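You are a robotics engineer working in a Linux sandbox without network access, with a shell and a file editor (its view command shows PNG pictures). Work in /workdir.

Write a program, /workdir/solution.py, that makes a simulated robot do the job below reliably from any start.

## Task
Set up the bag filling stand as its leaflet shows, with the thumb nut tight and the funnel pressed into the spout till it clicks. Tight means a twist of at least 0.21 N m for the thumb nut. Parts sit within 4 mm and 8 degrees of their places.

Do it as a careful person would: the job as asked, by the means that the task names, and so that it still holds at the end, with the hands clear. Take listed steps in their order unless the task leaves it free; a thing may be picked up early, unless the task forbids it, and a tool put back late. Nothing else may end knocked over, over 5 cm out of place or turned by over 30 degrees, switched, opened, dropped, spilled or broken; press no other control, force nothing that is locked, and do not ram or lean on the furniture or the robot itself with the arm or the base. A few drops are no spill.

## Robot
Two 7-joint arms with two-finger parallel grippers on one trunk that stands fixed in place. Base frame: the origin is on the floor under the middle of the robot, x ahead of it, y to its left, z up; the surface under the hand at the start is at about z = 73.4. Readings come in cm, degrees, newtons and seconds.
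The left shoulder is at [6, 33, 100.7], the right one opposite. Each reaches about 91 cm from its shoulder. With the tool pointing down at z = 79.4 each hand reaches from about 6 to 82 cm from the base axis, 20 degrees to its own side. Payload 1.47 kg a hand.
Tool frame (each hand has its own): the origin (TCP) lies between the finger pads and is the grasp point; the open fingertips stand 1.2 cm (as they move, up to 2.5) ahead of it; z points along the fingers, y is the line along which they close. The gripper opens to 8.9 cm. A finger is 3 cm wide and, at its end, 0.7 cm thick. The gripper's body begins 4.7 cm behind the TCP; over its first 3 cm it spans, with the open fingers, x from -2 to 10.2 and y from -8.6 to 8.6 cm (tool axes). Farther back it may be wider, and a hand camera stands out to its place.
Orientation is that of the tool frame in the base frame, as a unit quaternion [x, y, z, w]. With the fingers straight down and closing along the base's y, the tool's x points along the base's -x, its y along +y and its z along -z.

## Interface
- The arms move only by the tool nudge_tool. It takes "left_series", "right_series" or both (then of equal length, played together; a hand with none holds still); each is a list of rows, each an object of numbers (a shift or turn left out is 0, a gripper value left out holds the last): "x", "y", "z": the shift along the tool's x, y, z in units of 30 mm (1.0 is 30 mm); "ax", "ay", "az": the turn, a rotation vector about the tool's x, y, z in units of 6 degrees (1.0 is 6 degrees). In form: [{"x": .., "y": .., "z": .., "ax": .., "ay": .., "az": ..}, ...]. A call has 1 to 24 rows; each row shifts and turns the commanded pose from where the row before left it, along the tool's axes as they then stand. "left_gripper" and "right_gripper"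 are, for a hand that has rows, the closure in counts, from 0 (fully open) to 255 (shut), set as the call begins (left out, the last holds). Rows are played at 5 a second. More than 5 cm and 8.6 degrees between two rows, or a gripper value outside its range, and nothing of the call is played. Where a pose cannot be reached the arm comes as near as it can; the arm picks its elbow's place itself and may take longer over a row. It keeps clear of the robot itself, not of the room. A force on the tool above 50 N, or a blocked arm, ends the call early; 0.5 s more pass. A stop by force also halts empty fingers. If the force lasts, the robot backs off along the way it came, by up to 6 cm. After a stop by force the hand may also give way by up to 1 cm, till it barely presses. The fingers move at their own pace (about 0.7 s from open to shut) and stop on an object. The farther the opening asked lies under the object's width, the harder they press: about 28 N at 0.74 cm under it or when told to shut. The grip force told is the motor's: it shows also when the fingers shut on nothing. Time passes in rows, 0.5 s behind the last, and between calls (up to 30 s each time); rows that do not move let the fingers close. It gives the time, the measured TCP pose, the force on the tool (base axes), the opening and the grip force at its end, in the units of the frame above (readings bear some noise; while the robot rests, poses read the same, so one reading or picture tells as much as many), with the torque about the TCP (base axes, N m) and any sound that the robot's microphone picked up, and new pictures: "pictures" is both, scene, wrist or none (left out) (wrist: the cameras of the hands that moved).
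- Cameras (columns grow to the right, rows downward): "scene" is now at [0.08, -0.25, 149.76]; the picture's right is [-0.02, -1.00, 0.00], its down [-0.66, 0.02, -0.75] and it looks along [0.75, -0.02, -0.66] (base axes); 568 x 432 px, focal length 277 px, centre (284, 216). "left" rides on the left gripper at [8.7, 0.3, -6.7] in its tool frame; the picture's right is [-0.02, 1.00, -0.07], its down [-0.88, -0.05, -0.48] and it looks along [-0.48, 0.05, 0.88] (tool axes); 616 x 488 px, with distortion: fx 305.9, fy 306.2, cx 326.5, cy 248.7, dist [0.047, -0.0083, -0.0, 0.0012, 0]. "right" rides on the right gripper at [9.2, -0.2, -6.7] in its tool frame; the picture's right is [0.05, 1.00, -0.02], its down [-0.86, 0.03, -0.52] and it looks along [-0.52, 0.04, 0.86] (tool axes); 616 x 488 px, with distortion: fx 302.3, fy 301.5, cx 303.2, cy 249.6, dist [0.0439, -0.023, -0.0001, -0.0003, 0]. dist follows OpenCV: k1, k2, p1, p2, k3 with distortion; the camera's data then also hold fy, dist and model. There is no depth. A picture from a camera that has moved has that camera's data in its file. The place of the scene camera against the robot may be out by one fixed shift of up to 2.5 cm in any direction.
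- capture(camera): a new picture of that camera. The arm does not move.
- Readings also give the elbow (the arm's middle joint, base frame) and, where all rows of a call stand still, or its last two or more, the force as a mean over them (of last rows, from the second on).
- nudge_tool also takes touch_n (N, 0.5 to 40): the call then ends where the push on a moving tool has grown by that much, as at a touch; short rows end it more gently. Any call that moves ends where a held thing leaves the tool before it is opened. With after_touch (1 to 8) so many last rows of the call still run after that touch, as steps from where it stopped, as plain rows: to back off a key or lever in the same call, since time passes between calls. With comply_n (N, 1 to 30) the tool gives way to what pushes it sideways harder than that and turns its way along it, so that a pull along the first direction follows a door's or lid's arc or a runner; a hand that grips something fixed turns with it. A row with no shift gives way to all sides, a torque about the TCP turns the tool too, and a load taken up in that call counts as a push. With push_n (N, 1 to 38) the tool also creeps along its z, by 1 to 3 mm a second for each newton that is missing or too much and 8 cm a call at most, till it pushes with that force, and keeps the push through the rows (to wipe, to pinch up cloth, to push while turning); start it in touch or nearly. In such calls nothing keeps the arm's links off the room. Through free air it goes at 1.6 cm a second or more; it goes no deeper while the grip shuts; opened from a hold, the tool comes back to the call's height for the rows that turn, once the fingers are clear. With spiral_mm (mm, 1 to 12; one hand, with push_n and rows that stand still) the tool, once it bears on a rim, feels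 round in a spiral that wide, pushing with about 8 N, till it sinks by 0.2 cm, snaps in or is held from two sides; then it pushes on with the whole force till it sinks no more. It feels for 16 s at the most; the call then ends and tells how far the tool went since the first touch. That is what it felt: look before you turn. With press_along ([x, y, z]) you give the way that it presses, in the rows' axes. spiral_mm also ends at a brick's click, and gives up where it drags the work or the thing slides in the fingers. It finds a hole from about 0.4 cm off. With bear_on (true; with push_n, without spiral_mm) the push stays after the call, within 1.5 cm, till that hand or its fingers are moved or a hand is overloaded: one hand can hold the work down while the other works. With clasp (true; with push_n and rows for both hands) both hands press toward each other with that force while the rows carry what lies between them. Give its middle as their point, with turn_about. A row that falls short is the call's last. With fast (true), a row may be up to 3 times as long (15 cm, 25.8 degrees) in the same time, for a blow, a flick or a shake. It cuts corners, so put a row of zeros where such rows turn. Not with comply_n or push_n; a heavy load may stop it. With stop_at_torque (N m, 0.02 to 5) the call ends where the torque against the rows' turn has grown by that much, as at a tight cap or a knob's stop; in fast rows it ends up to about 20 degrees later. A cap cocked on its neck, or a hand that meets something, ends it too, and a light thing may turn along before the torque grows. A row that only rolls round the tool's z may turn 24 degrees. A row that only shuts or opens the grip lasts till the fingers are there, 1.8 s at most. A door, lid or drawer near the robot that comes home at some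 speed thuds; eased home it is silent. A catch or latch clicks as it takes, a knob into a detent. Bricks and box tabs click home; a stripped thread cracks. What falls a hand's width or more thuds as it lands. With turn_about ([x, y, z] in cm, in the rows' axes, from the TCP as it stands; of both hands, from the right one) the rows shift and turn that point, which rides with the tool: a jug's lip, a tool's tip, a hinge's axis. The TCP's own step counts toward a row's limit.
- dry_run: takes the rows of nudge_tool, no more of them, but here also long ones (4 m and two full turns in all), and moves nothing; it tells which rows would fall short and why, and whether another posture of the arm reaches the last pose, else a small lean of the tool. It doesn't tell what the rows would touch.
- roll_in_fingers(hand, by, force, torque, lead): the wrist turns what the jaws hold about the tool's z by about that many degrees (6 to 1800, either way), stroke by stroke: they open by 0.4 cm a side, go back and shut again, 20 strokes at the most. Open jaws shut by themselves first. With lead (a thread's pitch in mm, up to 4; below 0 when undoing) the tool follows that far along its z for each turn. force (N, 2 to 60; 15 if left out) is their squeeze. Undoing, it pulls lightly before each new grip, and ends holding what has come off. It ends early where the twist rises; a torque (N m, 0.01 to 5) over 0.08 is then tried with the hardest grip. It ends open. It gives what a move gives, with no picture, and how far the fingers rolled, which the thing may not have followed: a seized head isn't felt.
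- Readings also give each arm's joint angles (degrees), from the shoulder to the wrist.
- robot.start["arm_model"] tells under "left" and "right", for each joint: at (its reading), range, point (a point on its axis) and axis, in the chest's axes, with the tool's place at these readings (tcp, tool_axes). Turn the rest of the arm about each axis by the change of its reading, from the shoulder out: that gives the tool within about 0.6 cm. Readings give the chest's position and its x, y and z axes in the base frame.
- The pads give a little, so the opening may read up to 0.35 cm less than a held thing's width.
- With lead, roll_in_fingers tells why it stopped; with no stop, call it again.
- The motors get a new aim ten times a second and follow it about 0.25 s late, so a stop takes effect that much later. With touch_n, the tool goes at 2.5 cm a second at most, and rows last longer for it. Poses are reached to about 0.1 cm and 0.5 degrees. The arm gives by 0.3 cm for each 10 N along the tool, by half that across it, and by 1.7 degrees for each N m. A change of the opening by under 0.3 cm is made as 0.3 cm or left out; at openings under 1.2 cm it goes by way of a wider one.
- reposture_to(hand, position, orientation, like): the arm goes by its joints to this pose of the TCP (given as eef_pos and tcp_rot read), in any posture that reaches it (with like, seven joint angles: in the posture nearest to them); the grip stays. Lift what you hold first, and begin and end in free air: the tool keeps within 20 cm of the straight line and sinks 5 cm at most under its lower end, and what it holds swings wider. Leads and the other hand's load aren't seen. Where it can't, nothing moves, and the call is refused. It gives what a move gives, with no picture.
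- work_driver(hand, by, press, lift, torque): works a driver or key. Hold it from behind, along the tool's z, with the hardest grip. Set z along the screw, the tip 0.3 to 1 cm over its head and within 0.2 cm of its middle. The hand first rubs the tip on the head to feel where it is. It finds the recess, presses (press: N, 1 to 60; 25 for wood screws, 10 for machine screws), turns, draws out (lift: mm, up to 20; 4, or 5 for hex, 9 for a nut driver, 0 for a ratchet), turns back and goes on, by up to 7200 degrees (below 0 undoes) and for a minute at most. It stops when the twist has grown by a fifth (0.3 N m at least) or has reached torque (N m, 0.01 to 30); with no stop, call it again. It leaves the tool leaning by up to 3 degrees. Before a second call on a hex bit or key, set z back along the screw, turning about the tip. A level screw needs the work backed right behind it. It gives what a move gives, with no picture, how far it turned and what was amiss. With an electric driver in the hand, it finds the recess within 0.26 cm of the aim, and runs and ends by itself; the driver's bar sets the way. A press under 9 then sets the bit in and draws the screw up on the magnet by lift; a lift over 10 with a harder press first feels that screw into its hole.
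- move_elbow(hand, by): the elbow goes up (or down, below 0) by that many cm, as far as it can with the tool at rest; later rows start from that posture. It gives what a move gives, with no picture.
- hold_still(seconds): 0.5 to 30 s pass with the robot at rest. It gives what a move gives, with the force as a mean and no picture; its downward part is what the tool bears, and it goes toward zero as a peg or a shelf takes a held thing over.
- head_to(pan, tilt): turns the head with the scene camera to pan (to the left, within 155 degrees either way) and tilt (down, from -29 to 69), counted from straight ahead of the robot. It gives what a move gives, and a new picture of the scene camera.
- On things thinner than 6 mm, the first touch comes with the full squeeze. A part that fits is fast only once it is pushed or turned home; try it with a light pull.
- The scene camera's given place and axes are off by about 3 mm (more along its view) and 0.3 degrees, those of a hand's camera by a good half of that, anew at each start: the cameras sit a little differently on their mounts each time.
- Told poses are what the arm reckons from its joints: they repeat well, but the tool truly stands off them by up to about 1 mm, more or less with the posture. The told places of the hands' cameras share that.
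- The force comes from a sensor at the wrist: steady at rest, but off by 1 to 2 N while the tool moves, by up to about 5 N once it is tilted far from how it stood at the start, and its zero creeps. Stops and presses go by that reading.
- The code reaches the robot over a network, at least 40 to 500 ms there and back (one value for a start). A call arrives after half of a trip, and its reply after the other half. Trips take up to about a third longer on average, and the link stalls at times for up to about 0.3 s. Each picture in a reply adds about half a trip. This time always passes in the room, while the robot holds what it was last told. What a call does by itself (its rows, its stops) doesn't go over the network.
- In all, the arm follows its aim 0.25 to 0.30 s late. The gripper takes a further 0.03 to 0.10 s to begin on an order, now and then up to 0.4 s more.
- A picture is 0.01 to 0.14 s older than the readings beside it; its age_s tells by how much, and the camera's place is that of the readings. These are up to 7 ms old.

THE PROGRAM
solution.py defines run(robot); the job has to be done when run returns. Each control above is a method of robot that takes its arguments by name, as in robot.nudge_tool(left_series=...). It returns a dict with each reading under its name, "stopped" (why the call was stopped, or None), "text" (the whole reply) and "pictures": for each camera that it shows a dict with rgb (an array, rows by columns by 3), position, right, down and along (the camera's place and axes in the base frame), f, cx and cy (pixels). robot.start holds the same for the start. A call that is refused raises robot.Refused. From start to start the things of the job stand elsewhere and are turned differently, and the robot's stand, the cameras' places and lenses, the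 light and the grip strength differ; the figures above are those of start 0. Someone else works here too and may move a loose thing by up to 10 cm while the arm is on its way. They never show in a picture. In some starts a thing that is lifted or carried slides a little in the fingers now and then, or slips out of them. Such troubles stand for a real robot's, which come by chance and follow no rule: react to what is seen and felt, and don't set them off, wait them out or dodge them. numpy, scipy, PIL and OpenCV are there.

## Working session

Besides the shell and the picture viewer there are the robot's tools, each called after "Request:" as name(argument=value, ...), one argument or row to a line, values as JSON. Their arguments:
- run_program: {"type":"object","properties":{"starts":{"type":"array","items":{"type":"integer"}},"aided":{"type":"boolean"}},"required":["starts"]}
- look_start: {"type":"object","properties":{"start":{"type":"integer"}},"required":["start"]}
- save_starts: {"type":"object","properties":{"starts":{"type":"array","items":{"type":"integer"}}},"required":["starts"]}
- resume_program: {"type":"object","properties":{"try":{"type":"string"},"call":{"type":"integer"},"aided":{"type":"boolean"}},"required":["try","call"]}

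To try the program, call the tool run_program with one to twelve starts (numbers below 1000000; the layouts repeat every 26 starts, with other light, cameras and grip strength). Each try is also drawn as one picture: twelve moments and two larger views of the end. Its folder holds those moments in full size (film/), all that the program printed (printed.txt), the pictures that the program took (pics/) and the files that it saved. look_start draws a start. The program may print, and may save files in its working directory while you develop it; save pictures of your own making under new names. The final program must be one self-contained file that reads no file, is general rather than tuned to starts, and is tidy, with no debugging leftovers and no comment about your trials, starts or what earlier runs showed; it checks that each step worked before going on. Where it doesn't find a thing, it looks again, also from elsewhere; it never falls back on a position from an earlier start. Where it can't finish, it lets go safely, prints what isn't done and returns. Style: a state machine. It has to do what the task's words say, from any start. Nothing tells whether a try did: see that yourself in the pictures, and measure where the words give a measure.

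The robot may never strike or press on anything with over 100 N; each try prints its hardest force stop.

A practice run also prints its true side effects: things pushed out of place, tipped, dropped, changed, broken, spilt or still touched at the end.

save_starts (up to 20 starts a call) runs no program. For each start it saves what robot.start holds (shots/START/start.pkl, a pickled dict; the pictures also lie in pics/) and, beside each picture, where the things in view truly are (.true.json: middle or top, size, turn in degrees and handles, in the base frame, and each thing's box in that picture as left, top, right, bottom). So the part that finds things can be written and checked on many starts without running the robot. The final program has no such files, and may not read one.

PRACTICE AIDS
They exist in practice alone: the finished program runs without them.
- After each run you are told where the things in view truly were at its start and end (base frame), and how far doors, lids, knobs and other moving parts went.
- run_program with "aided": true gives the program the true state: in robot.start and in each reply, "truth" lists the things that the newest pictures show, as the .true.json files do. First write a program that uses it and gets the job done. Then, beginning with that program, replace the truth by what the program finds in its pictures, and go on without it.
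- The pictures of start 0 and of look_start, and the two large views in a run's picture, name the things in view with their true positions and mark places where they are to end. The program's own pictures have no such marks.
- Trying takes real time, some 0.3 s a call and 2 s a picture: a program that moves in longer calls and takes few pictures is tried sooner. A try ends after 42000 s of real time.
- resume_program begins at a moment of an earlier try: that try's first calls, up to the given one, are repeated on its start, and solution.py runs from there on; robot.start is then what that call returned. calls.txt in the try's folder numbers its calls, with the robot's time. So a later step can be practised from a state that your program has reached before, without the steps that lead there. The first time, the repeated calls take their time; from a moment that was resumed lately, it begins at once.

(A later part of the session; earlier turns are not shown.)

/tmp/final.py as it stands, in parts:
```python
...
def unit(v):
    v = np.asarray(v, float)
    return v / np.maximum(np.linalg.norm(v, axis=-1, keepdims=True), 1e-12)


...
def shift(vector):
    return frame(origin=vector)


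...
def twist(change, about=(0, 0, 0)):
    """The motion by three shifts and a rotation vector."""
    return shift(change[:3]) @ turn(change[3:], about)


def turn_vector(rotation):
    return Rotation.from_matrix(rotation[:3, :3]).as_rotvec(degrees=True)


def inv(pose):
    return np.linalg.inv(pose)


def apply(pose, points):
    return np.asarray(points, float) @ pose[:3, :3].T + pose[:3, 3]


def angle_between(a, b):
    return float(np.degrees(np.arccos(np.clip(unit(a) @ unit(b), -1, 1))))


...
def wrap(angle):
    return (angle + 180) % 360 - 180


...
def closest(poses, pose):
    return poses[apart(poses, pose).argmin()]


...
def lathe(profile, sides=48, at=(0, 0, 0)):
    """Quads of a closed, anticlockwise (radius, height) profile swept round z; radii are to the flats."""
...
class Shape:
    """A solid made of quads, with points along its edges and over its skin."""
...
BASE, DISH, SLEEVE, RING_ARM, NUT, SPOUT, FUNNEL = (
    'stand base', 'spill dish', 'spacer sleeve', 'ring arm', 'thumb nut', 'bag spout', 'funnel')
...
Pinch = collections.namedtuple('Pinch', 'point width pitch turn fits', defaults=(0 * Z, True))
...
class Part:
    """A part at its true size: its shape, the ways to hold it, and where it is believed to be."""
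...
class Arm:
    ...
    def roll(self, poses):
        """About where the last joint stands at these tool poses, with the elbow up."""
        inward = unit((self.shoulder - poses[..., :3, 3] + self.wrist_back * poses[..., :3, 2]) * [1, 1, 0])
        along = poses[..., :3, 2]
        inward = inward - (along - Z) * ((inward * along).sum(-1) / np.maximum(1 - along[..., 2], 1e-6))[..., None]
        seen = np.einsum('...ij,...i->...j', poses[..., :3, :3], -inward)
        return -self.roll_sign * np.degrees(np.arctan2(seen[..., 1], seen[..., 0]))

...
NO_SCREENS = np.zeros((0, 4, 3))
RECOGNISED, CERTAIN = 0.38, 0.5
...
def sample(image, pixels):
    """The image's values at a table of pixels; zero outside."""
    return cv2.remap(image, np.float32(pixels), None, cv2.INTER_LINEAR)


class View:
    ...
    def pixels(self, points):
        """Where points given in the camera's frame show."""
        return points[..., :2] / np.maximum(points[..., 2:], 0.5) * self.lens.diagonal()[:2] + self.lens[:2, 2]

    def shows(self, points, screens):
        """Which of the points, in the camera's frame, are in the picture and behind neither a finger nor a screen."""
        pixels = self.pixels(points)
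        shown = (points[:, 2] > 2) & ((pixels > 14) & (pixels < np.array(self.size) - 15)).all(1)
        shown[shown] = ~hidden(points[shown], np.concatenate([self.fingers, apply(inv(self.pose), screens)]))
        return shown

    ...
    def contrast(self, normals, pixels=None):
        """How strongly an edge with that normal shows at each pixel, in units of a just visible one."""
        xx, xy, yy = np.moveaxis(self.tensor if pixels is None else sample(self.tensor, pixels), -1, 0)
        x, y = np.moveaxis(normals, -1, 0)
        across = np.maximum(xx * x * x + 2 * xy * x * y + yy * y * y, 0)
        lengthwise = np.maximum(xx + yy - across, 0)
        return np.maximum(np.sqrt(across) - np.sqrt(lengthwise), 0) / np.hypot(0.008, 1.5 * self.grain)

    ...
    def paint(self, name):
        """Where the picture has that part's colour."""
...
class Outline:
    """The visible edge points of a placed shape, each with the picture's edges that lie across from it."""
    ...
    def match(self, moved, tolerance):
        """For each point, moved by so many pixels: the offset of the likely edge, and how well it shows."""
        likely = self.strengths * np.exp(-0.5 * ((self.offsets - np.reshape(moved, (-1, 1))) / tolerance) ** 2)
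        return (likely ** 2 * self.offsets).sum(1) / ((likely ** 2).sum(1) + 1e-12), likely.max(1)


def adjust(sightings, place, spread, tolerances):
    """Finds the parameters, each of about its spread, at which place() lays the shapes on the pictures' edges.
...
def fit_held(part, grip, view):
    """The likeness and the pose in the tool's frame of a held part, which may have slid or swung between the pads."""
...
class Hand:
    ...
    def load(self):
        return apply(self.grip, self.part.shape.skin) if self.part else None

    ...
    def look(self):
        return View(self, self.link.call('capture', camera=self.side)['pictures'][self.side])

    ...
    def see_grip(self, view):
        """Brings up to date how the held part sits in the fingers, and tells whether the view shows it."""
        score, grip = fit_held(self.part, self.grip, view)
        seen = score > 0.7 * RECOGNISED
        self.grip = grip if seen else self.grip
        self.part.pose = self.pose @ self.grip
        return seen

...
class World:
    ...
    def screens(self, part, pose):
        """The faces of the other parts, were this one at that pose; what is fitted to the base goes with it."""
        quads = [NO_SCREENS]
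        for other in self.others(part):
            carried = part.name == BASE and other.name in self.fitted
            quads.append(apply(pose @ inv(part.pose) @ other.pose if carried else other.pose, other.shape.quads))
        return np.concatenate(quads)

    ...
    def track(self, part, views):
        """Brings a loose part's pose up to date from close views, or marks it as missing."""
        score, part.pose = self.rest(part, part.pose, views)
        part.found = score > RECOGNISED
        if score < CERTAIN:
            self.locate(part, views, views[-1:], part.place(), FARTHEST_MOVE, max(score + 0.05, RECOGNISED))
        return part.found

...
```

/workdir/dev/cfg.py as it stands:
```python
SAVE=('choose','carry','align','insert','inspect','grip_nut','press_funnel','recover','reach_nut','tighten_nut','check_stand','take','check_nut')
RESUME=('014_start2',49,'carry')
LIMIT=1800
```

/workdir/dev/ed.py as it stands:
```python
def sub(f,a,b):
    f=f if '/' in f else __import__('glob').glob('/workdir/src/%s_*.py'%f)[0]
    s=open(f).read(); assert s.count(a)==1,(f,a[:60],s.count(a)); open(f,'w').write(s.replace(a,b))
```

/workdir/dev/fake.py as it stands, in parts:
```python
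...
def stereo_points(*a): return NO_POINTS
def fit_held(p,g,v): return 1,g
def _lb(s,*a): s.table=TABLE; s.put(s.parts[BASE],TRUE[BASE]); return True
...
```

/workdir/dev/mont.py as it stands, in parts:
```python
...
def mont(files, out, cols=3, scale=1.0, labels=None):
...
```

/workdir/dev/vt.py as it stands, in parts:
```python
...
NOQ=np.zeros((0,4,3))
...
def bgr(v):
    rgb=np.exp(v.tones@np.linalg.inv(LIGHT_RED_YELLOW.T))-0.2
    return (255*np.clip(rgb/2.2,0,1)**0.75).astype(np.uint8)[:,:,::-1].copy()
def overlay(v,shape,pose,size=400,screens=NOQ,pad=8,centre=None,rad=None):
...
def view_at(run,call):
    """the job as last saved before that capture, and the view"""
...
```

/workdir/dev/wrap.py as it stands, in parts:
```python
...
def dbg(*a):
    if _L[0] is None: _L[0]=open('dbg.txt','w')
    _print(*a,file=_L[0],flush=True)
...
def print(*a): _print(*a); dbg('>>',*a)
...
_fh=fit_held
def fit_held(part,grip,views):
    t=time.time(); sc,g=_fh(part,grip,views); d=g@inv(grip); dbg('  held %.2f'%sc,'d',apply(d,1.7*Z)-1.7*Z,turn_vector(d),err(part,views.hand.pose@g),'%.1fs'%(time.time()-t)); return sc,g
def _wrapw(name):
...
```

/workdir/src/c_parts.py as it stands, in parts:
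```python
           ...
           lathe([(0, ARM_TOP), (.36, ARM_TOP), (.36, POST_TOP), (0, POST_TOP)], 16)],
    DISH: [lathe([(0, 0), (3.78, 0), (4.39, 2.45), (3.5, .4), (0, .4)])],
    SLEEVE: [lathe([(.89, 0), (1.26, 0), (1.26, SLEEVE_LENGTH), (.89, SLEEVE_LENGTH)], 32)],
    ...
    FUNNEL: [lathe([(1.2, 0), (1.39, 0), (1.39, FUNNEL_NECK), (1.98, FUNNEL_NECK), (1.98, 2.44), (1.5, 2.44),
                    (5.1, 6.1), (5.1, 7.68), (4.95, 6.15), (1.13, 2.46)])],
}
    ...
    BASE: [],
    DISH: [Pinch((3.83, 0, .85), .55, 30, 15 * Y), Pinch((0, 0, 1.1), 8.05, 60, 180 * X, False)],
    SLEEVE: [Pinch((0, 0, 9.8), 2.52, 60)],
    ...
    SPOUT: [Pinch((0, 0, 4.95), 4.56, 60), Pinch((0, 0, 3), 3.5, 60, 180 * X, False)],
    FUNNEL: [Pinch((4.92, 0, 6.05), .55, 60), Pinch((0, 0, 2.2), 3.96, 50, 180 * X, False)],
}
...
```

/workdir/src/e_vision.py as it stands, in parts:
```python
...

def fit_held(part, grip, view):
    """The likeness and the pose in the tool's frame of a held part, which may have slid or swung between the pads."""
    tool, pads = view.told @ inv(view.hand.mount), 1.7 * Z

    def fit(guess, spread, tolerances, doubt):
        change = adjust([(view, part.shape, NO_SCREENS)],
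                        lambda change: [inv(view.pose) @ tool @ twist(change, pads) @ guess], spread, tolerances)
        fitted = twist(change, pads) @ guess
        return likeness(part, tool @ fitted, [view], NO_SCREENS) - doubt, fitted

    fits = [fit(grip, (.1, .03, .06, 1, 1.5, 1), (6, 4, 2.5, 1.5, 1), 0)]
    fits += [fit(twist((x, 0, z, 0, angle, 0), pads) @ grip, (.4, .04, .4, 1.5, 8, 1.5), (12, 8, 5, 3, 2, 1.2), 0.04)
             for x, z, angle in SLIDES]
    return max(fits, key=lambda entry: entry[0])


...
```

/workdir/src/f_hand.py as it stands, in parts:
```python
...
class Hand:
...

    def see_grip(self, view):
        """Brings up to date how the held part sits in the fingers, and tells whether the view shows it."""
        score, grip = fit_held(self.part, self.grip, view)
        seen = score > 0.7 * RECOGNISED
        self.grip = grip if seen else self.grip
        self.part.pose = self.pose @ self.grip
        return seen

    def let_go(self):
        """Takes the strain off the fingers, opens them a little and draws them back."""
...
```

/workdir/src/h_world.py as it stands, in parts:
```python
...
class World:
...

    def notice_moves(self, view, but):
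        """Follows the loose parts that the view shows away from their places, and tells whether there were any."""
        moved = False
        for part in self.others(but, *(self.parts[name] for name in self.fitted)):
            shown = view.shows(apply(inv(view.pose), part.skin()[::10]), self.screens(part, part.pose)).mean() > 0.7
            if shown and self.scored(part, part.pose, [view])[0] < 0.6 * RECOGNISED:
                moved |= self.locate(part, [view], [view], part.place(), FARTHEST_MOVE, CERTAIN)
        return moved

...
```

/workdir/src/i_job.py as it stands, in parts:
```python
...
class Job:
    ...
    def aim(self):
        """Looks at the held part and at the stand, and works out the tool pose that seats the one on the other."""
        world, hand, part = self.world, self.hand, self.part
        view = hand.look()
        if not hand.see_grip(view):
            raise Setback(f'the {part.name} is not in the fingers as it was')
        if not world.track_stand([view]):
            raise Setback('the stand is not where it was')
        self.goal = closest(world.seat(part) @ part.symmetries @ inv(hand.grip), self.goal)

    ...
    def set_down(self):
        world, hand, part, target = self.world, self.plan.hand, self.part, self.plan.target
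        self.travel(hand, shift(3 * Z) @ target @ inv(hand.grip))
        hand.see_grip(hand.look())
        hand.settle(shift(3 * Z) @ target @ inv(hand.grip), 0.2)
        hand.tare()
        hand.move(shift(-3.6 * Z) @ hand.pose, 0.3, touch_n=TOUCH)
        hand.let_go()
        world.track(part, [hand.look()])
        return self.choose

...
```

View /workdir/dev/m.png

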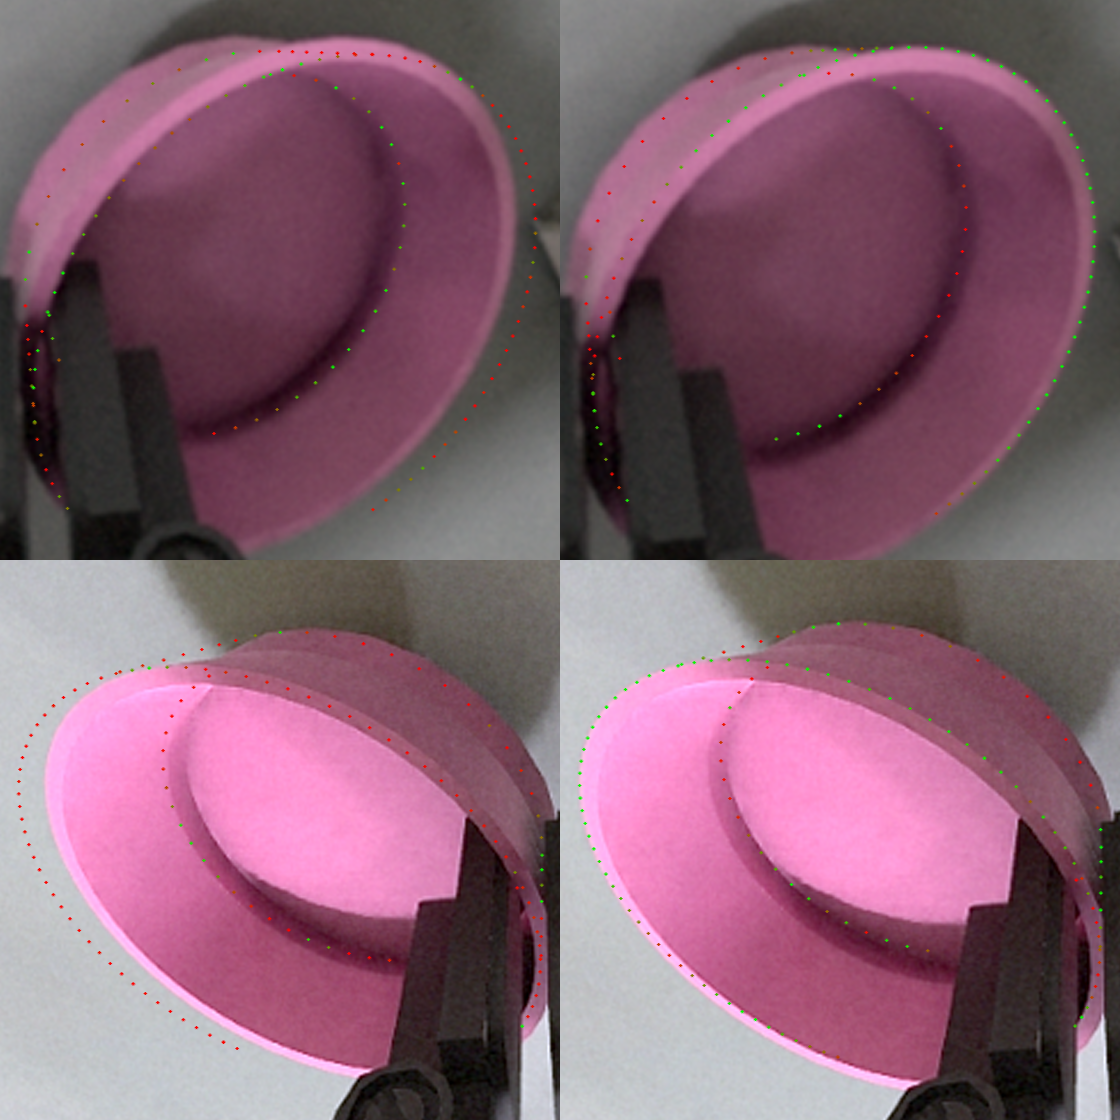

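```bash
cd /workdir && cat > dev/t_ring.py <<'E'
exec(open('/workdir/dev/vt.py').read())
def table_views(name):
    out=[]
    for d in sorted(glob.glob('/workdir/runs/0[12][790]_*')):
        if int(d.split('/')[-1][:3])<17: continue
        txt=open(d+'/dbg.txt').read(); run=d.split('/')[-1]
        for m in re.finditer(r'#(\d+) capture\n(?:BASE.*\n)?  track True %s like \S+ .*? err \[(.*?)\] tilt 0.0/0'%name,txt):
            c=int(m[1]); job,v=view_at(run,c); p=job.world.parts[name]; job.world.track(p,[v]); e=np.array(m[2].split(),float)
            out.append((v,shift(-e[2]*Z*0)@p.pose,job.world.scale))
    return out
def votes(data,rs,zs):
    A=np.zeros((len(zs),len(rs))); N=A.copy(); a=np.radians(np.arange(0,360,4))
    for v,pose,s in data:
        P=np.stack(np.broadcast_arrays(rs[None,:,None]*np.cos(a),rs[None,:,None]*np.sin(a),zs[:,None,None]),-1)*s; M=inv(v.pose)@pose
        px=v.pixels(apply(M,P)); t=unit(np.roll(px,1,2)-np.roll(px,-1,2)); n=t[...,::-1]*[1,-1]; sh=px.shape[:3]
        c=v.contrast(n.reshape(-1,len(a),2),px.reshape(-1,len(a),2)).reshape(sh); ok=sample(v.clear,px.reshape(-1,len(a),2)).reshape(sh)
        A+=(c**2/(c**2+4)*ok).sum(2); N+=ok.sum(2)
    return A/N
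if __name__=='__main__':
  ims=[]
  for name,r0,r1,z0,z1 in ((DISH,2.8,5,-.5,3.2),(FUNNEL,3.8,6,4.8,8.5)):
    data=table_views(name); rs=np.arange(r0,r1,.025); zs=np.arange(z0,z1,.025); A=votes(data,rs,zs); print(name,len(data))
    pk=np.argwhere((A==ndimage.maximum_filter(A,7))&(A>.15)); print(sorted([(round(float(A[i,j]),2),round(float(rs[j]),2),round(float(zs[i]),2)) for i,j in pk])[::-1][:12])
    ims.append(cv2.resize(cv2.applyColorMap(np.uint8(255*A[::-1]/A.max()),cv2.COLORMAP_JET),None,fx=4,fy=4)); del data
  mont(ims,'dev/m.png',2)
E
python3 dev/t_ring.py
```

```text
spill dish 36
[(0.95, 4.4, 2.48), (0.8, 4.22, 2.73), (0.77, 3.5, 0.85), (0.69, 3.55, 0.3), (0.66, 3.9, 0.33), (0.66, 3.7, 0.6), (0.64, 3.72, -0.07), (0.43, 3.1, 0.8)]
funnel 18
[(0.9, 5.12, 7.65), (0.63, 5.05, 6.03), (0.51, 4.77, 6.4), (0.18, 3.8, 7.78)]
```

View /workdir/dev/m.png

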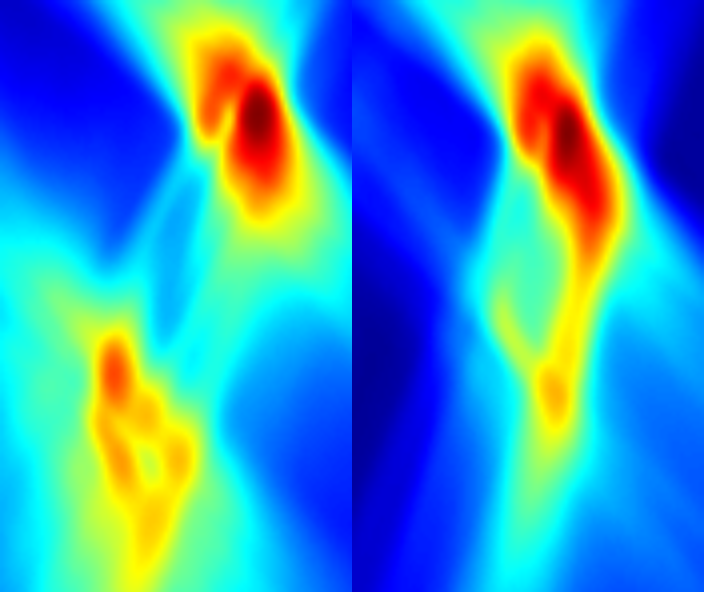

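```bash
cd /workdir && cat > dev/t_held.py <<'E'
"""mk: make the data set (with the code that made the runs); else evaluate"""
exec(open('/workdir/dev/vt.py').read())
if sys.argv[1]=='mk':
    out=[]
    for d in sorted(sum((glob.glob('/workdir/runs/%s_*'%r) for r in sys.argv[2:]),[])):
        txt=open(d+'/dbg.txt').read(); run=d.split('/')[-1]
        for m in re.finditer(r'STATE (carry|align).*\n *#(\d+) capture\n(?:BASE.*\n)?  held .*? err \[(.*?)\] tilt \S+/(\d+)',txt):
            job,v=view_at(run,int(m[2])); h=v.hand; sc,g=fit_held(h.part,h.grip,v)
            out.append((run,int(m[2]),m[1],h.part.name,apply(h.pose@g,h.part.shape.middle)-np.array(m[3].split(),float),int(m[4])))
    pickle.dump(out,open('/workdir/dev/held.pkl','wb')); print(len(out))
else:
    for name in sys.argv[1].split(','):
        E=[]
        for run,c,st,n,truth,tilt in pickle.load(open('/workdir/dev/held.pkl','rb')):
            if name not in n: continue
            job,v=view_at(run,c); h=v.hand; p=Part(n,job.world.scale)
            sc,g=fit_held(p,h.grip if st=='carry' else g,v); e=apply(h.pose@g,p.shape.middle)-truth; pose=h.pose@g
            rad=unit((h.pose[:3,3]-apply(pose,p.hub))*[1,1,0]); E.append([sc,e@rad,e@np.cross(Z,rad),e[2],angle_between(pose[:3,2],Z)-tilt])
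            if len(sys.argv)>2: print(run,c,st,np.array(E[-1]),tilt,turn_vector(g@inv(h.grip)))
        E=np.array(E); print(name,len(E),'mean',E.mean(0),'sd',E.std(0),'max',abs(E).max(0),'min score %.2f'%E[:,0].min())
E
python3 dev/t_held.py mk 017 019 020; python3 dev/t_held.py dish,funnel,spout,nut,arm,sleeve
python3 - <<'E'
exec(open('/workdir/dev/ed.py').read())
sub('c',"(3.78, 0), (4.39, 2.45), (3.5, .4), (0, .4)])","(3.78, 0), (3.78, .85), (4.4, 2.48), (4.1, 2.48), (3.51, .85), (3.49, .85), (3.49, .38),\n                  (0, .38)])")
sub('c',"(5.1, 6.1), (5.1, 7.68), (4.95, 6.15), (1.13, 2.46)","(5.11, 6.08), (5.11, 7.66), (4.88, 7.66), (4.88, 6.15), (1.13, 2.46)")
E
python3 dev/t_held.py dish,funnel
```

```text
60
dish 10 mean [ 0.52 -0.26 -0.03 -0.19 -0.93] sd [0.05 0.13 0.18 0.13 0.48] max [0.61 0.44 0.26 0.35 1.51] min score 0.43
funnel 10 mean [ 0.53 -0.03  0.01 -0.02  0.28] sd [0.04 0.09 0.06 0.12 1.13] max [0.58 0.14 0.13 0.19 2.09] min score 0.46
spout 10 mean [ 0.61 -0.02 -0.05 -0.01  0.05] sd [0.03 0.05 0.04 0.08 0.47] max [0.66 0.09 0.12 0.17 0.94] min score 0.56
nut 10 mean [ 0.73  0.   -0.03 -0.04  0.45] sd [0.03 0.09 0.04 0.11 0.89] max [0.76 0.22 0.11 0.32 2.9 ] min score 0.68
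arm 10 mean [ 0.57 -0.04 -0.02  0.03 -0.03] sd [0.02 0.05 0.07 0.06 0.49] max [0.6  0.14 0.12 0.14 0.9 ] min score 0.53
sleeve 10 mean [ 0.59 -0.03  0.02  0.01  0.29] sd [0.03 0.05 0.06 0.07 0.1 ] max [0.65 0.12 0.12 0.14 0.51] min score 0.54
dish 10 mean [ 0.59 -0.18 -0.05 -0.12 -0.36] sd [0.05 0.12 0.16 0.11 0.4 ] max [0.67 0.36 0.25 0.29 1.26] min score 0.52
funnel 10 mean [ 0.53 -0.03  0.01  0.   -0.01] sd [0.05 0.07 0.07 0.1  0.5 ] max [0.6  0.13 0.13 0.2  0.93] min score 0.43
```

```bash
cd /workdir && python3 - <<'E'
exec(open('/workdir/dev/ed.py').read())
sub('/workdir/dev/t_held.py',r"STATE (carry|align).*\n *#",r"STATE (carry|align).*\n(?:BASE.*\n)? *#")
sub('/workdir/dev/t_held.py',"sc,g=fit_held(p,h.grip if st=='carry' else g,v)","sc,g=fit_held(p,inv(job.plan.hold.pose) if st=='carry' else g,v)")
E
python3 dev/t_held.py mk 017 019 020; python3 dev/t_held.py dish v; python3 dev/t_held.py funnel,spout,nut,arm,sleeve
```

```text
146
017_start3 56 carry [ 0.58 -0.17 -0.12 -0.11  0.07] 2 [-2.1  -0.47 -0.41]
017_start3 58 align [ 0.67  0.06 -0.03  0.04 -0.41] 1 [ 0.26  0.42 -0.12]
019_start0 66 carry [ 0.57 -0.36 -0.25 -0.1  -0.31] 2 [-1.34 -0.76  0.17]
019_start0 68 align [ 0.67 -0.22 -0.08  0.01 -0.11] 3 [-2.37  1.87  0.28]
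019_start1 54 carry [ 0.55 -0.23  0.19 -0.21 -0.26] 2 [ 1.71 -0.74 -0.59]
019_start1 56 align [ 0.59 -0.15  0.09 -0.14 -0.64] 2 [ 1.16  0.81 -0.66]
019_start4 62 carry [ 0.56 -0.25 -0.24 -0.29 -0.67] 2 [-1.06 -0.36 -0.03]
019_start4 64 align [ 0.56 -0.29 -0.25 -0.29 -1.26] 2 [-0.82 -0.15  0.13]
019_start5 67 carry [ 0.52 -0.1   0.11 -0.08 -0.23] 2 [ 1.67 -1.29  0.55]
019_start5 69 align [ 0.63 -0.06  0.09  0.    0.23] 1 [ 0.85 -0.92  0.78]
020_start10 53 carry [ 0.64 -0.17  0.14 -0.15 -0.11] 2 [ 1.5  -0.57  0.17]
020_start10 55 align [ 0.62 -0.1   0.05 -0.15  0.22] 0 [ 0.19  0.1  -0.15]
020_start11 54 carry [ 0.56 -0.14  0.12  0.1   0.37] 2 [ 2.11 -1.03  0.39]
020_start12 56 carry [ 0.55 -0.12  0.11  0.07 -0.36] 2 [ 1.19 -0.45 -0.22]
020_start12 58 align [ 0.62 -0.16  0.13  0.16 -0.18] 1 [ 1.14  0.26 -0.37]
020_start28 54 carry [ 0.55 -0.16 -0.18 -0.14 -0.68] 2 [-1.3  -0.27  0.34]
020_start28 56 align [ 0.59 -0.05 -0.02 -0.04 -0.57] 2 [-1.41 -0.86  0.28]
020_start6 55 carry [ 0.58 -0.28  0.11 -0.03 -0.09] 2 [ 1.02 -1.63  0.28]
020_start6 57 align [ 0.63 -0.21  0.15  0.05 -0.65] 2 [1.09 0.4  0.47]
020_start6 91 carry [ 0.58 -0.1   0.2  -0.09 -0.24] 8 [ 0.03 -3.58 -0.39]
020_start6 93 align [ 0.66 -0.11  0.18  0.07 -0.25] 2 [-1.4  -0.87 -0.47]
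020_start6 143 carry [ 0.58 -0.34 -0.18 -0.09 -0.53] 2 [-1.   -0.75 -0.26]
020_start6 145 align [ 0.6  -0.11 -0.18  0.02 -0.31] 2 [-1.8  -0.74 -1.04]
020_start7 51 carry [ 0.52 -0.21  0.26 -0.15  0.  ] 1 [ 0.8  -0.77  0.22]
020_start7 53 align [ 0.21 -0.29  0.24 -0.23  0.88] 1 [-1.89 -0.79 -0.55]
020_start7 54 carry [ 0.21 -0.23 -0.1   0.1  -0.06] 1 [-1.07  0.05 -1.49]
020_start7 56 align [ 0.23 -0.3  -0.08 -0.03  0.3 ] 1 [-0.4  -0.7  -1.47]
020_start7 70 carry [ 0.65 -0.22 -0.08 -0.04  0.01] 2 [-1.83 -0.54 -0.62]
020_start7 72 align [ 0.68 -0.08 -0.19 -0.05 -0.58] 1 [0.14 0.33 0.07]
020_start8 58 carry [ 0.63 -0.17 -0.15 -0.07  0.08] 2 [-2.01 -0.36 -0.57]
020_start8 60 align [ 0.67 -0.06 -0.02 -0.   -0.54] 1 [-0.    0.5  -0.03]
020_start9 53 carry [ 0.61 -0.08  0.1  -0.05 -0.1 ] 2 [ 1.84 -0.53  0.24]
020_start9 55 align [ 0.65  0.03 -0.08  0.13 -0.54] 1 [0.03 0.44 0.08]
dish 33 mean [ 0.57 -0.16  0.   -0.05 -0.23] sd [0.12 0.1  0.15 0.11 0.39] max [0.68 0.36 0.26 0.29 1.26] min score 0.21
funnel 22 mean [ 0.56 -0.03  0.    0.06 -0.06] sd [0.09 0.05 0.05 0.1  0.47] max [0.72 0.13 0.13 0.23 0.93] min score 0.33
spout 23 mean [ 0.59 -0.01 -0.03  0.02  0.14] sd [0.06 0.05 0.05 0.08 0.52] max [0.68 0.09 0.12 0.19 1.51] min score 0.43
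nut 22 mean [ 0.72  0.03 -0.02 -0.01  0.32] sd [0.04 0.07 0.05 0.09 0.62] max [0.8  0.22 0.11 0.32 2.9 ] min score 0.64
arm 24 mean [ 0.57 -0.01 -0.02  0.07  0.1 ] sd [0.03 0.05 0.06 0.07 0.48] max [0.63 0.14 0.12 0.18 0.9 ] min score 0.48
sleeve 22 mean [ 0.6  -0.01  0.01  0.04  0.23] sd [0.04 0.05 0.06 0.07 0.28] max [0.69 0.12 0.12 0.16 0.61] min score 0.54
```

```bash
cd /workdir && cat > /tmp/t.py <<'E'
exec(open('/workdir/dev/vt.py').read())
ims=[]
for run,call in (('020_start6',55),('019_start0',66),('020_start7',53)):
    job,v=view_at(run,call); h=v.hand; p=Part(DISH,job.world.scale); sc,g=fit_held(p,inv(job.plan.hold.pose),v); d=g@job.plan.hold.pose; print(sc,apply(d,1.7*Z)-1.7*Z)
    ims+=[overlay(v,p.shape,h.pose@g,500)]
ims.append(cv2.resize(np.hstack([bgr(v),np.uint8(v.paint(DISH)[...,None]*[255,255,255])]),(500,250)))
mont(ims,'dev/m.png',2)
for S in range(13):
    T={}
    for f in glob.glob(f'/workdir/shots/{S}/pics/*.true.json'): T.update({o['name']:o for o in json.load(open(f))['things']})
    print(S,[T[n]['size'] for n in('spill dish','spacer sleeve') if n in T],end=';')
E
python3 /tmp/t.py
```

```text
0.5786231326072242 [ 0.06 -0.07  0.36]
0.5660705595764988 [-0.18  0.07  0.27]
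0.2067040046189278 [ 0.16 -0.03  0.07]
0 [[8.8, 8.8, 2.5], [2.6, 2.6, 12.9]];1 [[8.9, 8.9, 2.5], [2.6, 2.6, 13.0]];2 [[8.8, 8.8, 2.5], [2.6, 2.6, 12.9]];3 [[8.8, 8.8, 2.5], [2.6, 2.6, 13.0]];4 [[8.7, 8.7, 2.5], [2.6, 2.6, 12.8]];5 [[8.6, 8.6, 2.4], [2.5, 2.5, 12.7]];6 [[8.9, 8.9, 2.5], [2.6, 2.6, 13.0]];7 [[8.7, 8.7, 2.5], [2.6, 2.6, 12.8]];8 [[9.1, 9.1, 2.6], [2.7, 2.7, 13.3]];9 [[9.0, 9.0, 2.5], [2.6, 2.6, 13.2]];10 [[8.8, 8.8, 2.5], [2.6, 2.6, 12.9]];11 [];12 [[8.6, 8.6, 2.4], [2.5, 2.5, 12.6]];
```

View /workdir/dev/m.png

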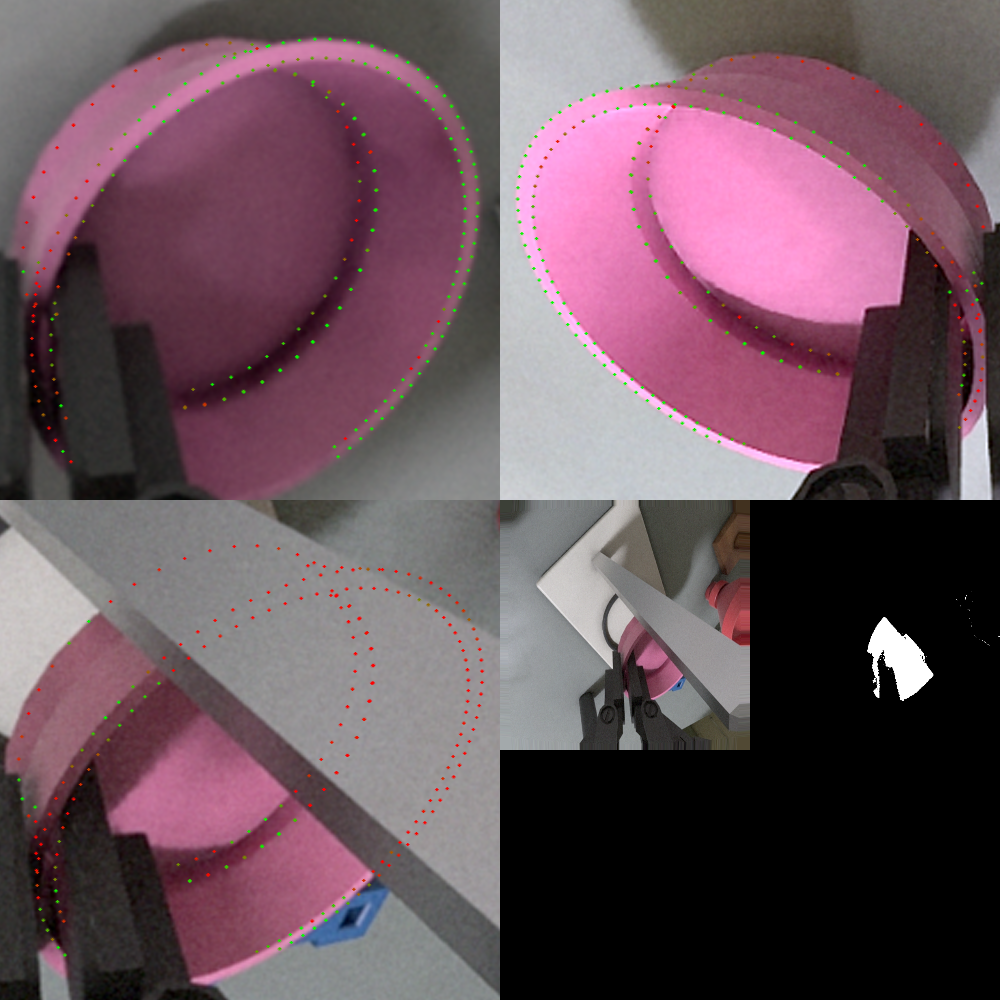

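```bash
cd /workdir && cat > /tmp/t.py <<'E'
exec(open('/workdir/dev/t_ring.py').read().split("if __name__")[0])
D=[]
for run,c,st,n,truth,tilt in pickle.load(open('/workdir/dev/held.pkl','rb')):
    if n!=DISH or st!='carry' or (run,c)==('020_start7',54): continue
    job,v=view_at(run,c); h=v.hand; s=job.world.scale; p=Part(n,s); sc,g=fit_held(p,inv(job.plan.hold.pose),v); pose=h.pose@g
    pose=shift(truth-apply(pose,1.25*s*Z))@pose; z=unit(truth-v.pose[:3,3]); x=unit(np.cross(z,Z)); D.append([v,pose,s,np.array([x,np.cross(z,x)]),3])
for v,pose,s in table_views(DISH)[::2]: D.append([v,pose,s,np.array([X,Y]),0])
def shape(q): rb,zc,ro,zt,ri,rf,zf,zi=q; return Shape(lathe([(0,0),(rb,0),(rb,zc),(ro,zt),(ri,zt),(rf+.02,zi),(rf,zi),(rf,zf),(0,zf)]))
def ev(q,tol=(3,1.5,1)):
    sh=shape(q); tot=[]
    for v,pose,s,B,r in D:
        S=np.diag([s,s,s,1]); hub=apply(pose,1.25*Z); f=lambda c:[inv(v.pose)@twist(np.r_[c[:2]@B,c[2:],0],hub)@pose@S]
        c=adjust([(v,sh,NOQ)],f,(.3,.3,r,r),tol); o=Outline(v,sh,f(c)[0],NOQ,4); tot.append(np.average(o.match(0,1.2)[1],weights=o.weights))
    return np.mean(tot)
q=np.array([3.82,.85,4.36,2.5,4.07,3.49,.38,.85]); best=ev(q); print(best,ev([3.78,.85,4.4,2.48,4.1,3.49,.38,.85]))
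for step in(.06,.06,.03,.015):
    for i in range(8):
        for sg in(1,-1):
            t=q.copy(); t[i]+=sg*step; e=ev(t)
            if e>best: best,q=e,t; break
    print(step,best,q,flush=True)
E
timeout 560 python3 /tmp/t.py
```

```text
0.7493332714800407 0.7595483784778445
0.06 0.749732858840894 [3.82 0.79 4.36 2.5  4.07 3.49 0.38 0.85]
0.06 0.7499858805980302 [3.76 0.79 4.36 2.5  4.07 3.49 0.38 0.85]
0.03 0.7626381072480873 [3.79 0.76 4.39 2.5  4.07 3.49 0.41 0.88]
0.015 0.7668449373595769 [3.79 0.74 4.39 2.52 4.08 3.51 0.41 0.88]
```

```bash
cd /workdir && python3 - <<'E'
exec(open('/workdir/dev/ed.py').read())
sub('c',"(3.78, 0), (3.78, .85), (4.4, 2.48), (4.1, 2.48), (3.51, .85), (3.49, .85), (3.49, .38),\n                  (0, .38)])","(3.79, 0), (3.79, .75), (4.39, 2.5), (4.08, 2.5), (3.52, .88), (3.5, .88), (3.5, .4), (0, .4)])")
sub('c',"Pinch((3.83, 0, .85), .55, 30, 15 * Y)","Pinch((3.55, 0, .85), .6, 30, 17 * Y)")
sub('c',"Pinch((4.92, 0, 6.05), .55, 60)","Pinch((4.86, 0, 6.05), .55, 60)")
sub('e','''def fit_held(part, grip, view):''','''def fit_held(part, grip, view, screens):''')
sub('e','''        change = adjust([(view, part.shape, NO_SCREENS)],''','''        change = adjust([(view, part.shape, screens)],''')
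sub('e','''[view], NO_SCREENS) - doubt''','''[view], screens) - doubt''')
sub('f','''    def see_grip(self, view):
        """Brings up to date how the held part sits in the fingers, and tells whether the view shows it."""
        score, grip = fit_held(self.part, self.grip, view)
        seen = score > 0.7 * RECOGNISED
        self.grip = grip if seen else self.grip
        self.part.pose = self.pose @ self.grip
        return seen

''','')
sub('h','''    def notice_moves(''','''    def track_held(self, view):
        """Brings up to date how a part sits in the fingers of the hand that looks, and tells whether it shows."""
        hand, part = view.hand, view.hand.part
        score, grip = fit_held(part, hand.grip, view, self.screens(part, part.pose))
        seen = score > 0.7 * RECOGNISED
        hand.grip = grip if seen else hand.grip
        part.pose = hand.pose @ hand.grip
        return seen

    def notice_moves(''')
sub('i',"if not hand.see_grip(view):","if not world.track_held(view):")
sub('i',"        hand.see_grip(view)\n","        world.track_held(view)\n")
sub('i',"hand.see_grip(hand.look())","world.track_held(hand.look())")
sub('/workdir/dev/wrap.py',"def fit_held(part,grip,views):\n    t=time.time(); sc,g=_fh(part,grip,views)","def fit_held(part,grip,views,scr):\n    t=time.time(); sc,g=_fh(part,grip,views,scr)")
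sub('/workdir/dev/fake.py',"def fit_held(p,g,v):","def fit_held(p,g,v,s):")
sub('/workdir/dev/t_held.py',"sc,g=fit_held(p,inv(job.plan.hold.pose) if st=='carry' else g,v)","sc,g=fit_held(p,inv(closest(np.array([k.pose for k in p.holds]),job.plan.hold.pose)) if st=='carry' else g,v,job.world.screens(h.part,h.part.pose))")
sub('/workdir/dev/t_held.py',"fit_held(h.part,h.grip,v)","fit_held(h.part,h.grip,v,job.world.screens(h.part,h.part.pose))")
E
python3 dev/t_held.py dish,spout,nut,arm,sleeve;  python3 dev/t_held.py funnel v
```

```text
dish 33 mean [ 0.67  0.02 -0.    0.1  -0.06] sd [0.05 0.07 0.06 0.1  0.29] max [0.74 0.17 0.15 0.3  0.73] min score 0.53
spout 23 mean [ 0.59 -0.01 -0.03  0.02  0.14] sd [0.06 0.05 0.05 0.08 0.52] max [0.68 0.09 0.12 0.19 1.51] min score 0.43
nut 22 mean [ 0.72  0.01 -0.02 -0.03  0.68] sd [0.04 0.11 0.05 0.12 1.56] max [0.8  0.27 0.11 0.32 7.23] min score 0.66
arm 24 mean [ 0.57 -0.01 -0.02  0.07  0.1 ] sd [0.03 0.05 0.06 0.07 0.48] max [0.63 0.14 0.12 0.18 0.9 ] min score 0.48
sleeve 22 mean [ 0.6  -0.01  0.01  0.04  0.23] sd [0.04 0.05 0.06 0.07 0.28] max [0.69 0.12 0.12 0.16 0.61] min score 0.54
017_start3 245 carry [ 0.55  0.12 -0.01  0.1  -0.37] 61 [ 2.33  0.81 -0.21]
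017_start3 247 align [ 0.54  0.03 -0.01  0.09  0.27] 1 [ 0.04 -1.04  0.54]
019_start0 261 carry [ 0.47 -0.02 -0.16  0.17 -0.65] 5 [ 4.43  0.14 -0.34]
019_start0 263 align [ 0.56 -0.04 -0.06  0.1   0.38] 2 [ 1.94 -1.23 -1.35]
019_start1 280 carry [ 0.5  -0.02  0.01 -0.02  0.33] 60 [ 3.93  1.28 -1.02]
019_start1 282 align [ 0.48  0.01 -0.02 -0.19 -0.28] 1 [-0.04 -1.06 -0.07]
019_start4 316 carry [ 0.45 -0.08  0.1  -0.03 -0.56] 6 [ 5.04 -0.56  0.18]
019_start4 318 align [ 0.54 -0.05  0.04 -0.07  0.73] 1 [ 0.62 -0.08 -0.74]
019_start5 360 carry [ 0.61 -0.02 -0.03  0.08 -0.34] 1 [0.43 0.33 0.14]
019_start5 362 align [0.58 0.   0.1  0.12 0.45] 1 [ 0.99 -0.35 -0.3 ]
020_start10 308 carry [ 0.34  0.   -0.06  0.19 -0.09] 3 [ 1.76 -2.11 -0.36]
020_start10 310 align [ 0.45 -0.04  0.    0.05  0.82] 3 [ 0.01 -2.18 -0.07]
020_start12 347 carry [ 0.65 -0.06  0.03  0.23 -0.08] 2 [-2.06  0.87  0.19]
020_start12 349 align [ 0.65 -0.02  0.01  0.16 -0.23] 2 [-0.49  0.73  0.16]
020_start28 263 carry [ 0.53 -0.01 -0.05  0.19 -0.92] 4 [2.94 0.43 0.02]
020_start28 265 align [ 0.51 -0.02 -0.05  0.24 -0.14] 3 [ 0.56 -1.54 -0.11]
020_start7 341 carry [ 0.58 -0.03 -0.02  0.12  0.14] 3 [-3.42 -0.5   0.34]
020_start7 343 align [ 0.59 -0.01 -0.02  0.06 -0.07] 2 [ 0.11 -1.33  0.4 ]
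020_start8 460 carry [ 0.72 -0.07  0.06  0.12 -0.59] 3 [-2.45  0.78  0.75]
020_start8 462 align [ 0.71 -0.06 -0.    0.07  0.14] 0 [-0.05  0.32  0.13]
020_start9 341 carry [0.61 0.06 0.   0.06 0.39] 2 [ 2.09  0.71 -0.17]
020_start9 343 align [ 0.55  0.01 -0.01  0.07 -0.27] 1 [-0.2   0.43 -0.02]
funnel 22 mean [ 0.55 -0.01 -0.01  0.09 -0.04] sd [0.09 0.04 0.05 0.1  0.44] max [0.72 0.12 0.16 0.24 0.92] min score 0.34
```

```bash
cd /workdir && python3 dev/t_held.py nut v | awk '{print}' | cut -c1-100 | grep -v ' 0\.[0-9]* *\] [0-9] \| -0\.[0-9]* *\] [0-9] '; cat > /tmp/t.py <<'E'
exec(open('/workdir/dev/vt.py').read())
ims=[]
for run,call in (('020_start10',308),('019_start4',316)):
    job,v=view_at(run,call); h=v.hand; p=Part(h.part.name,job.world.scale); sc,g=fit_held(p,h.grip,v,NOQ); print(sc)
    ims+=[overlay(v,p.shape,h.pose@g,500)]
mont(ims,'dev/m.png',2)
E
python3 /tmp/t.py
```

```text
019_start4 145 align [ 0.71 -0.22 -0.06 -0.32  2.9 ] 0 [ 0.27 -2.88  0.25]
020_start10 128 carry [ 0.66 -0.27  0.1  -0.27  7.23] 0 [-0.25 -7.06 -0.27]
nut 22 mean [ 0.72  0.01 -0.02 -0.03  0.68] sd [0.04 0.11 0.05 0.12 1.56] max [0.8  0.27 0.11 0.32 7
0.3272241691235373
0.4281048611103956
```

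View /workdir/dev/m.png

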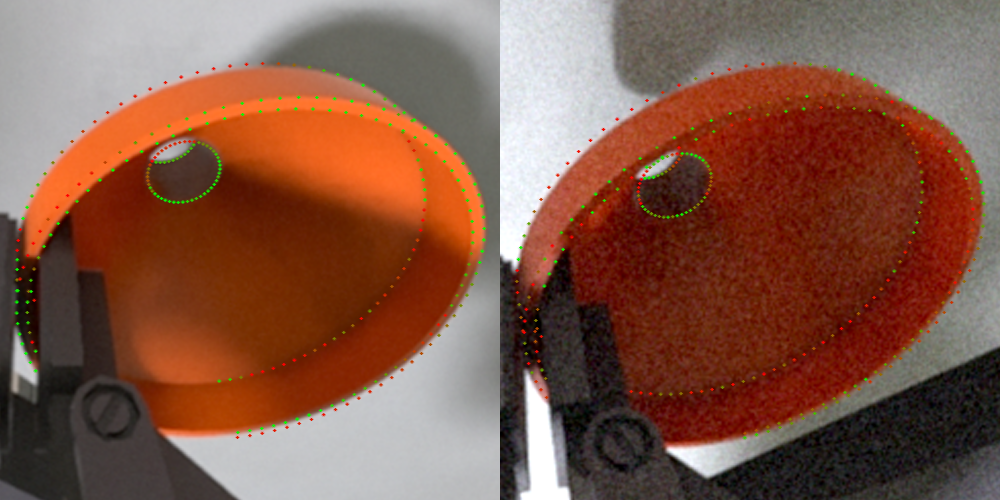

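```bash
cd /workdir && cat > /tmp/t.py <<'E'
exec(open('/workdir/dev/t_ring.py').read().split("if __name__")[0])
D=[]
for run,c,st,n,truth,tilt in pickle.load(open('/workdir/dev/held.pkl','rb')):
    if n!=FUNNEL or st!='align': continue
    job,v=view_at(run,c); h=v.hand; s=job.world.scale; p=Part(n,s); sc,g=fit_held(p,h.grip,v,NOQ); pose=h.pose@g
    pose=shift(truth-apply(pose,3.83*s*Z))@pose; z=unit(truth-v.pose[:3,3]); x=unit(np.cross(z,Z)); D.append([v,pose,s,np.array([x,np.cross(z,x)]),3])
for v,pose,s in table_views(FUNNEL)[::2]: D.append([v,pose,s,np.array([X,Y]),0])
def shape(q): rb,zc,ro,zt,ri,zi,rt,zh=q; return Shape(lathe([(1.2, 0), (1.39, 0), (1.39, 1.4), (1.98, 1.4), (1.98, 2.44), (1.5, 2.44),(rb,zc),(ro,zt),(ri,zt),(ri,zi),(rt,zh)]))
def ev(q,tol=(4,2.5,1.5,1)):
    sh=shape(q); tot=[]
    for v,pose,s,B,r in D:
        S=np.diag([s,s,s,1]); hub=apply(pose,3.83*Z); f=lambda c:[inv(v.pose)@twist(np.r_[c[:2]@B,c[2:],0],hub)@pose@S]
        c=adjust([(v,sh,NOQ)],f,(.3,.3,r,r),tol); o=Outline(v,sh,f(c)[0],NOQ,4); tot.append(np.average(o.match(0,1.5)[1],weights=o.weights))
    return np.mean(tot)
q=np.array([5.11,6.08,5.11,7.66,4.88,6.15,1.13,2.46]); best=ev(q); print(best)
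for step in(.08,.08,.04,.04,.02):
    for i in range(8):
        for sg in(1,-1):
            t=q.copy(); t[i]+=sg*step; e=ev(t)
            if e>best: best,q=e,t; break
    print(step,best,q,flush=True)
E
timeout 560 python3 /tmp/t.py
```

```text
0.7001879037341636
0.08 0.7356800532002922 [5.03 6.16 5.11 7.66 4.88 6.23 1.13 2.46]
0.08 0.7356800532002922 [5.03 6.16 5.11 7.66 4.88 6.23 1.13 2.46]
0.04 0.7573142344686833 [5.07 6.2  5.15 7.66 4.88 6.27 1.17 2.46]
0.04 0.7573142344686833 [5.07 6.2  5.15 7.66 4.88 6.27 1.17 2.46]
0.02 0.7620453403244156 [5.09 6.22 5.15 7.66 4.88 6.27 1.17 2.46]
```

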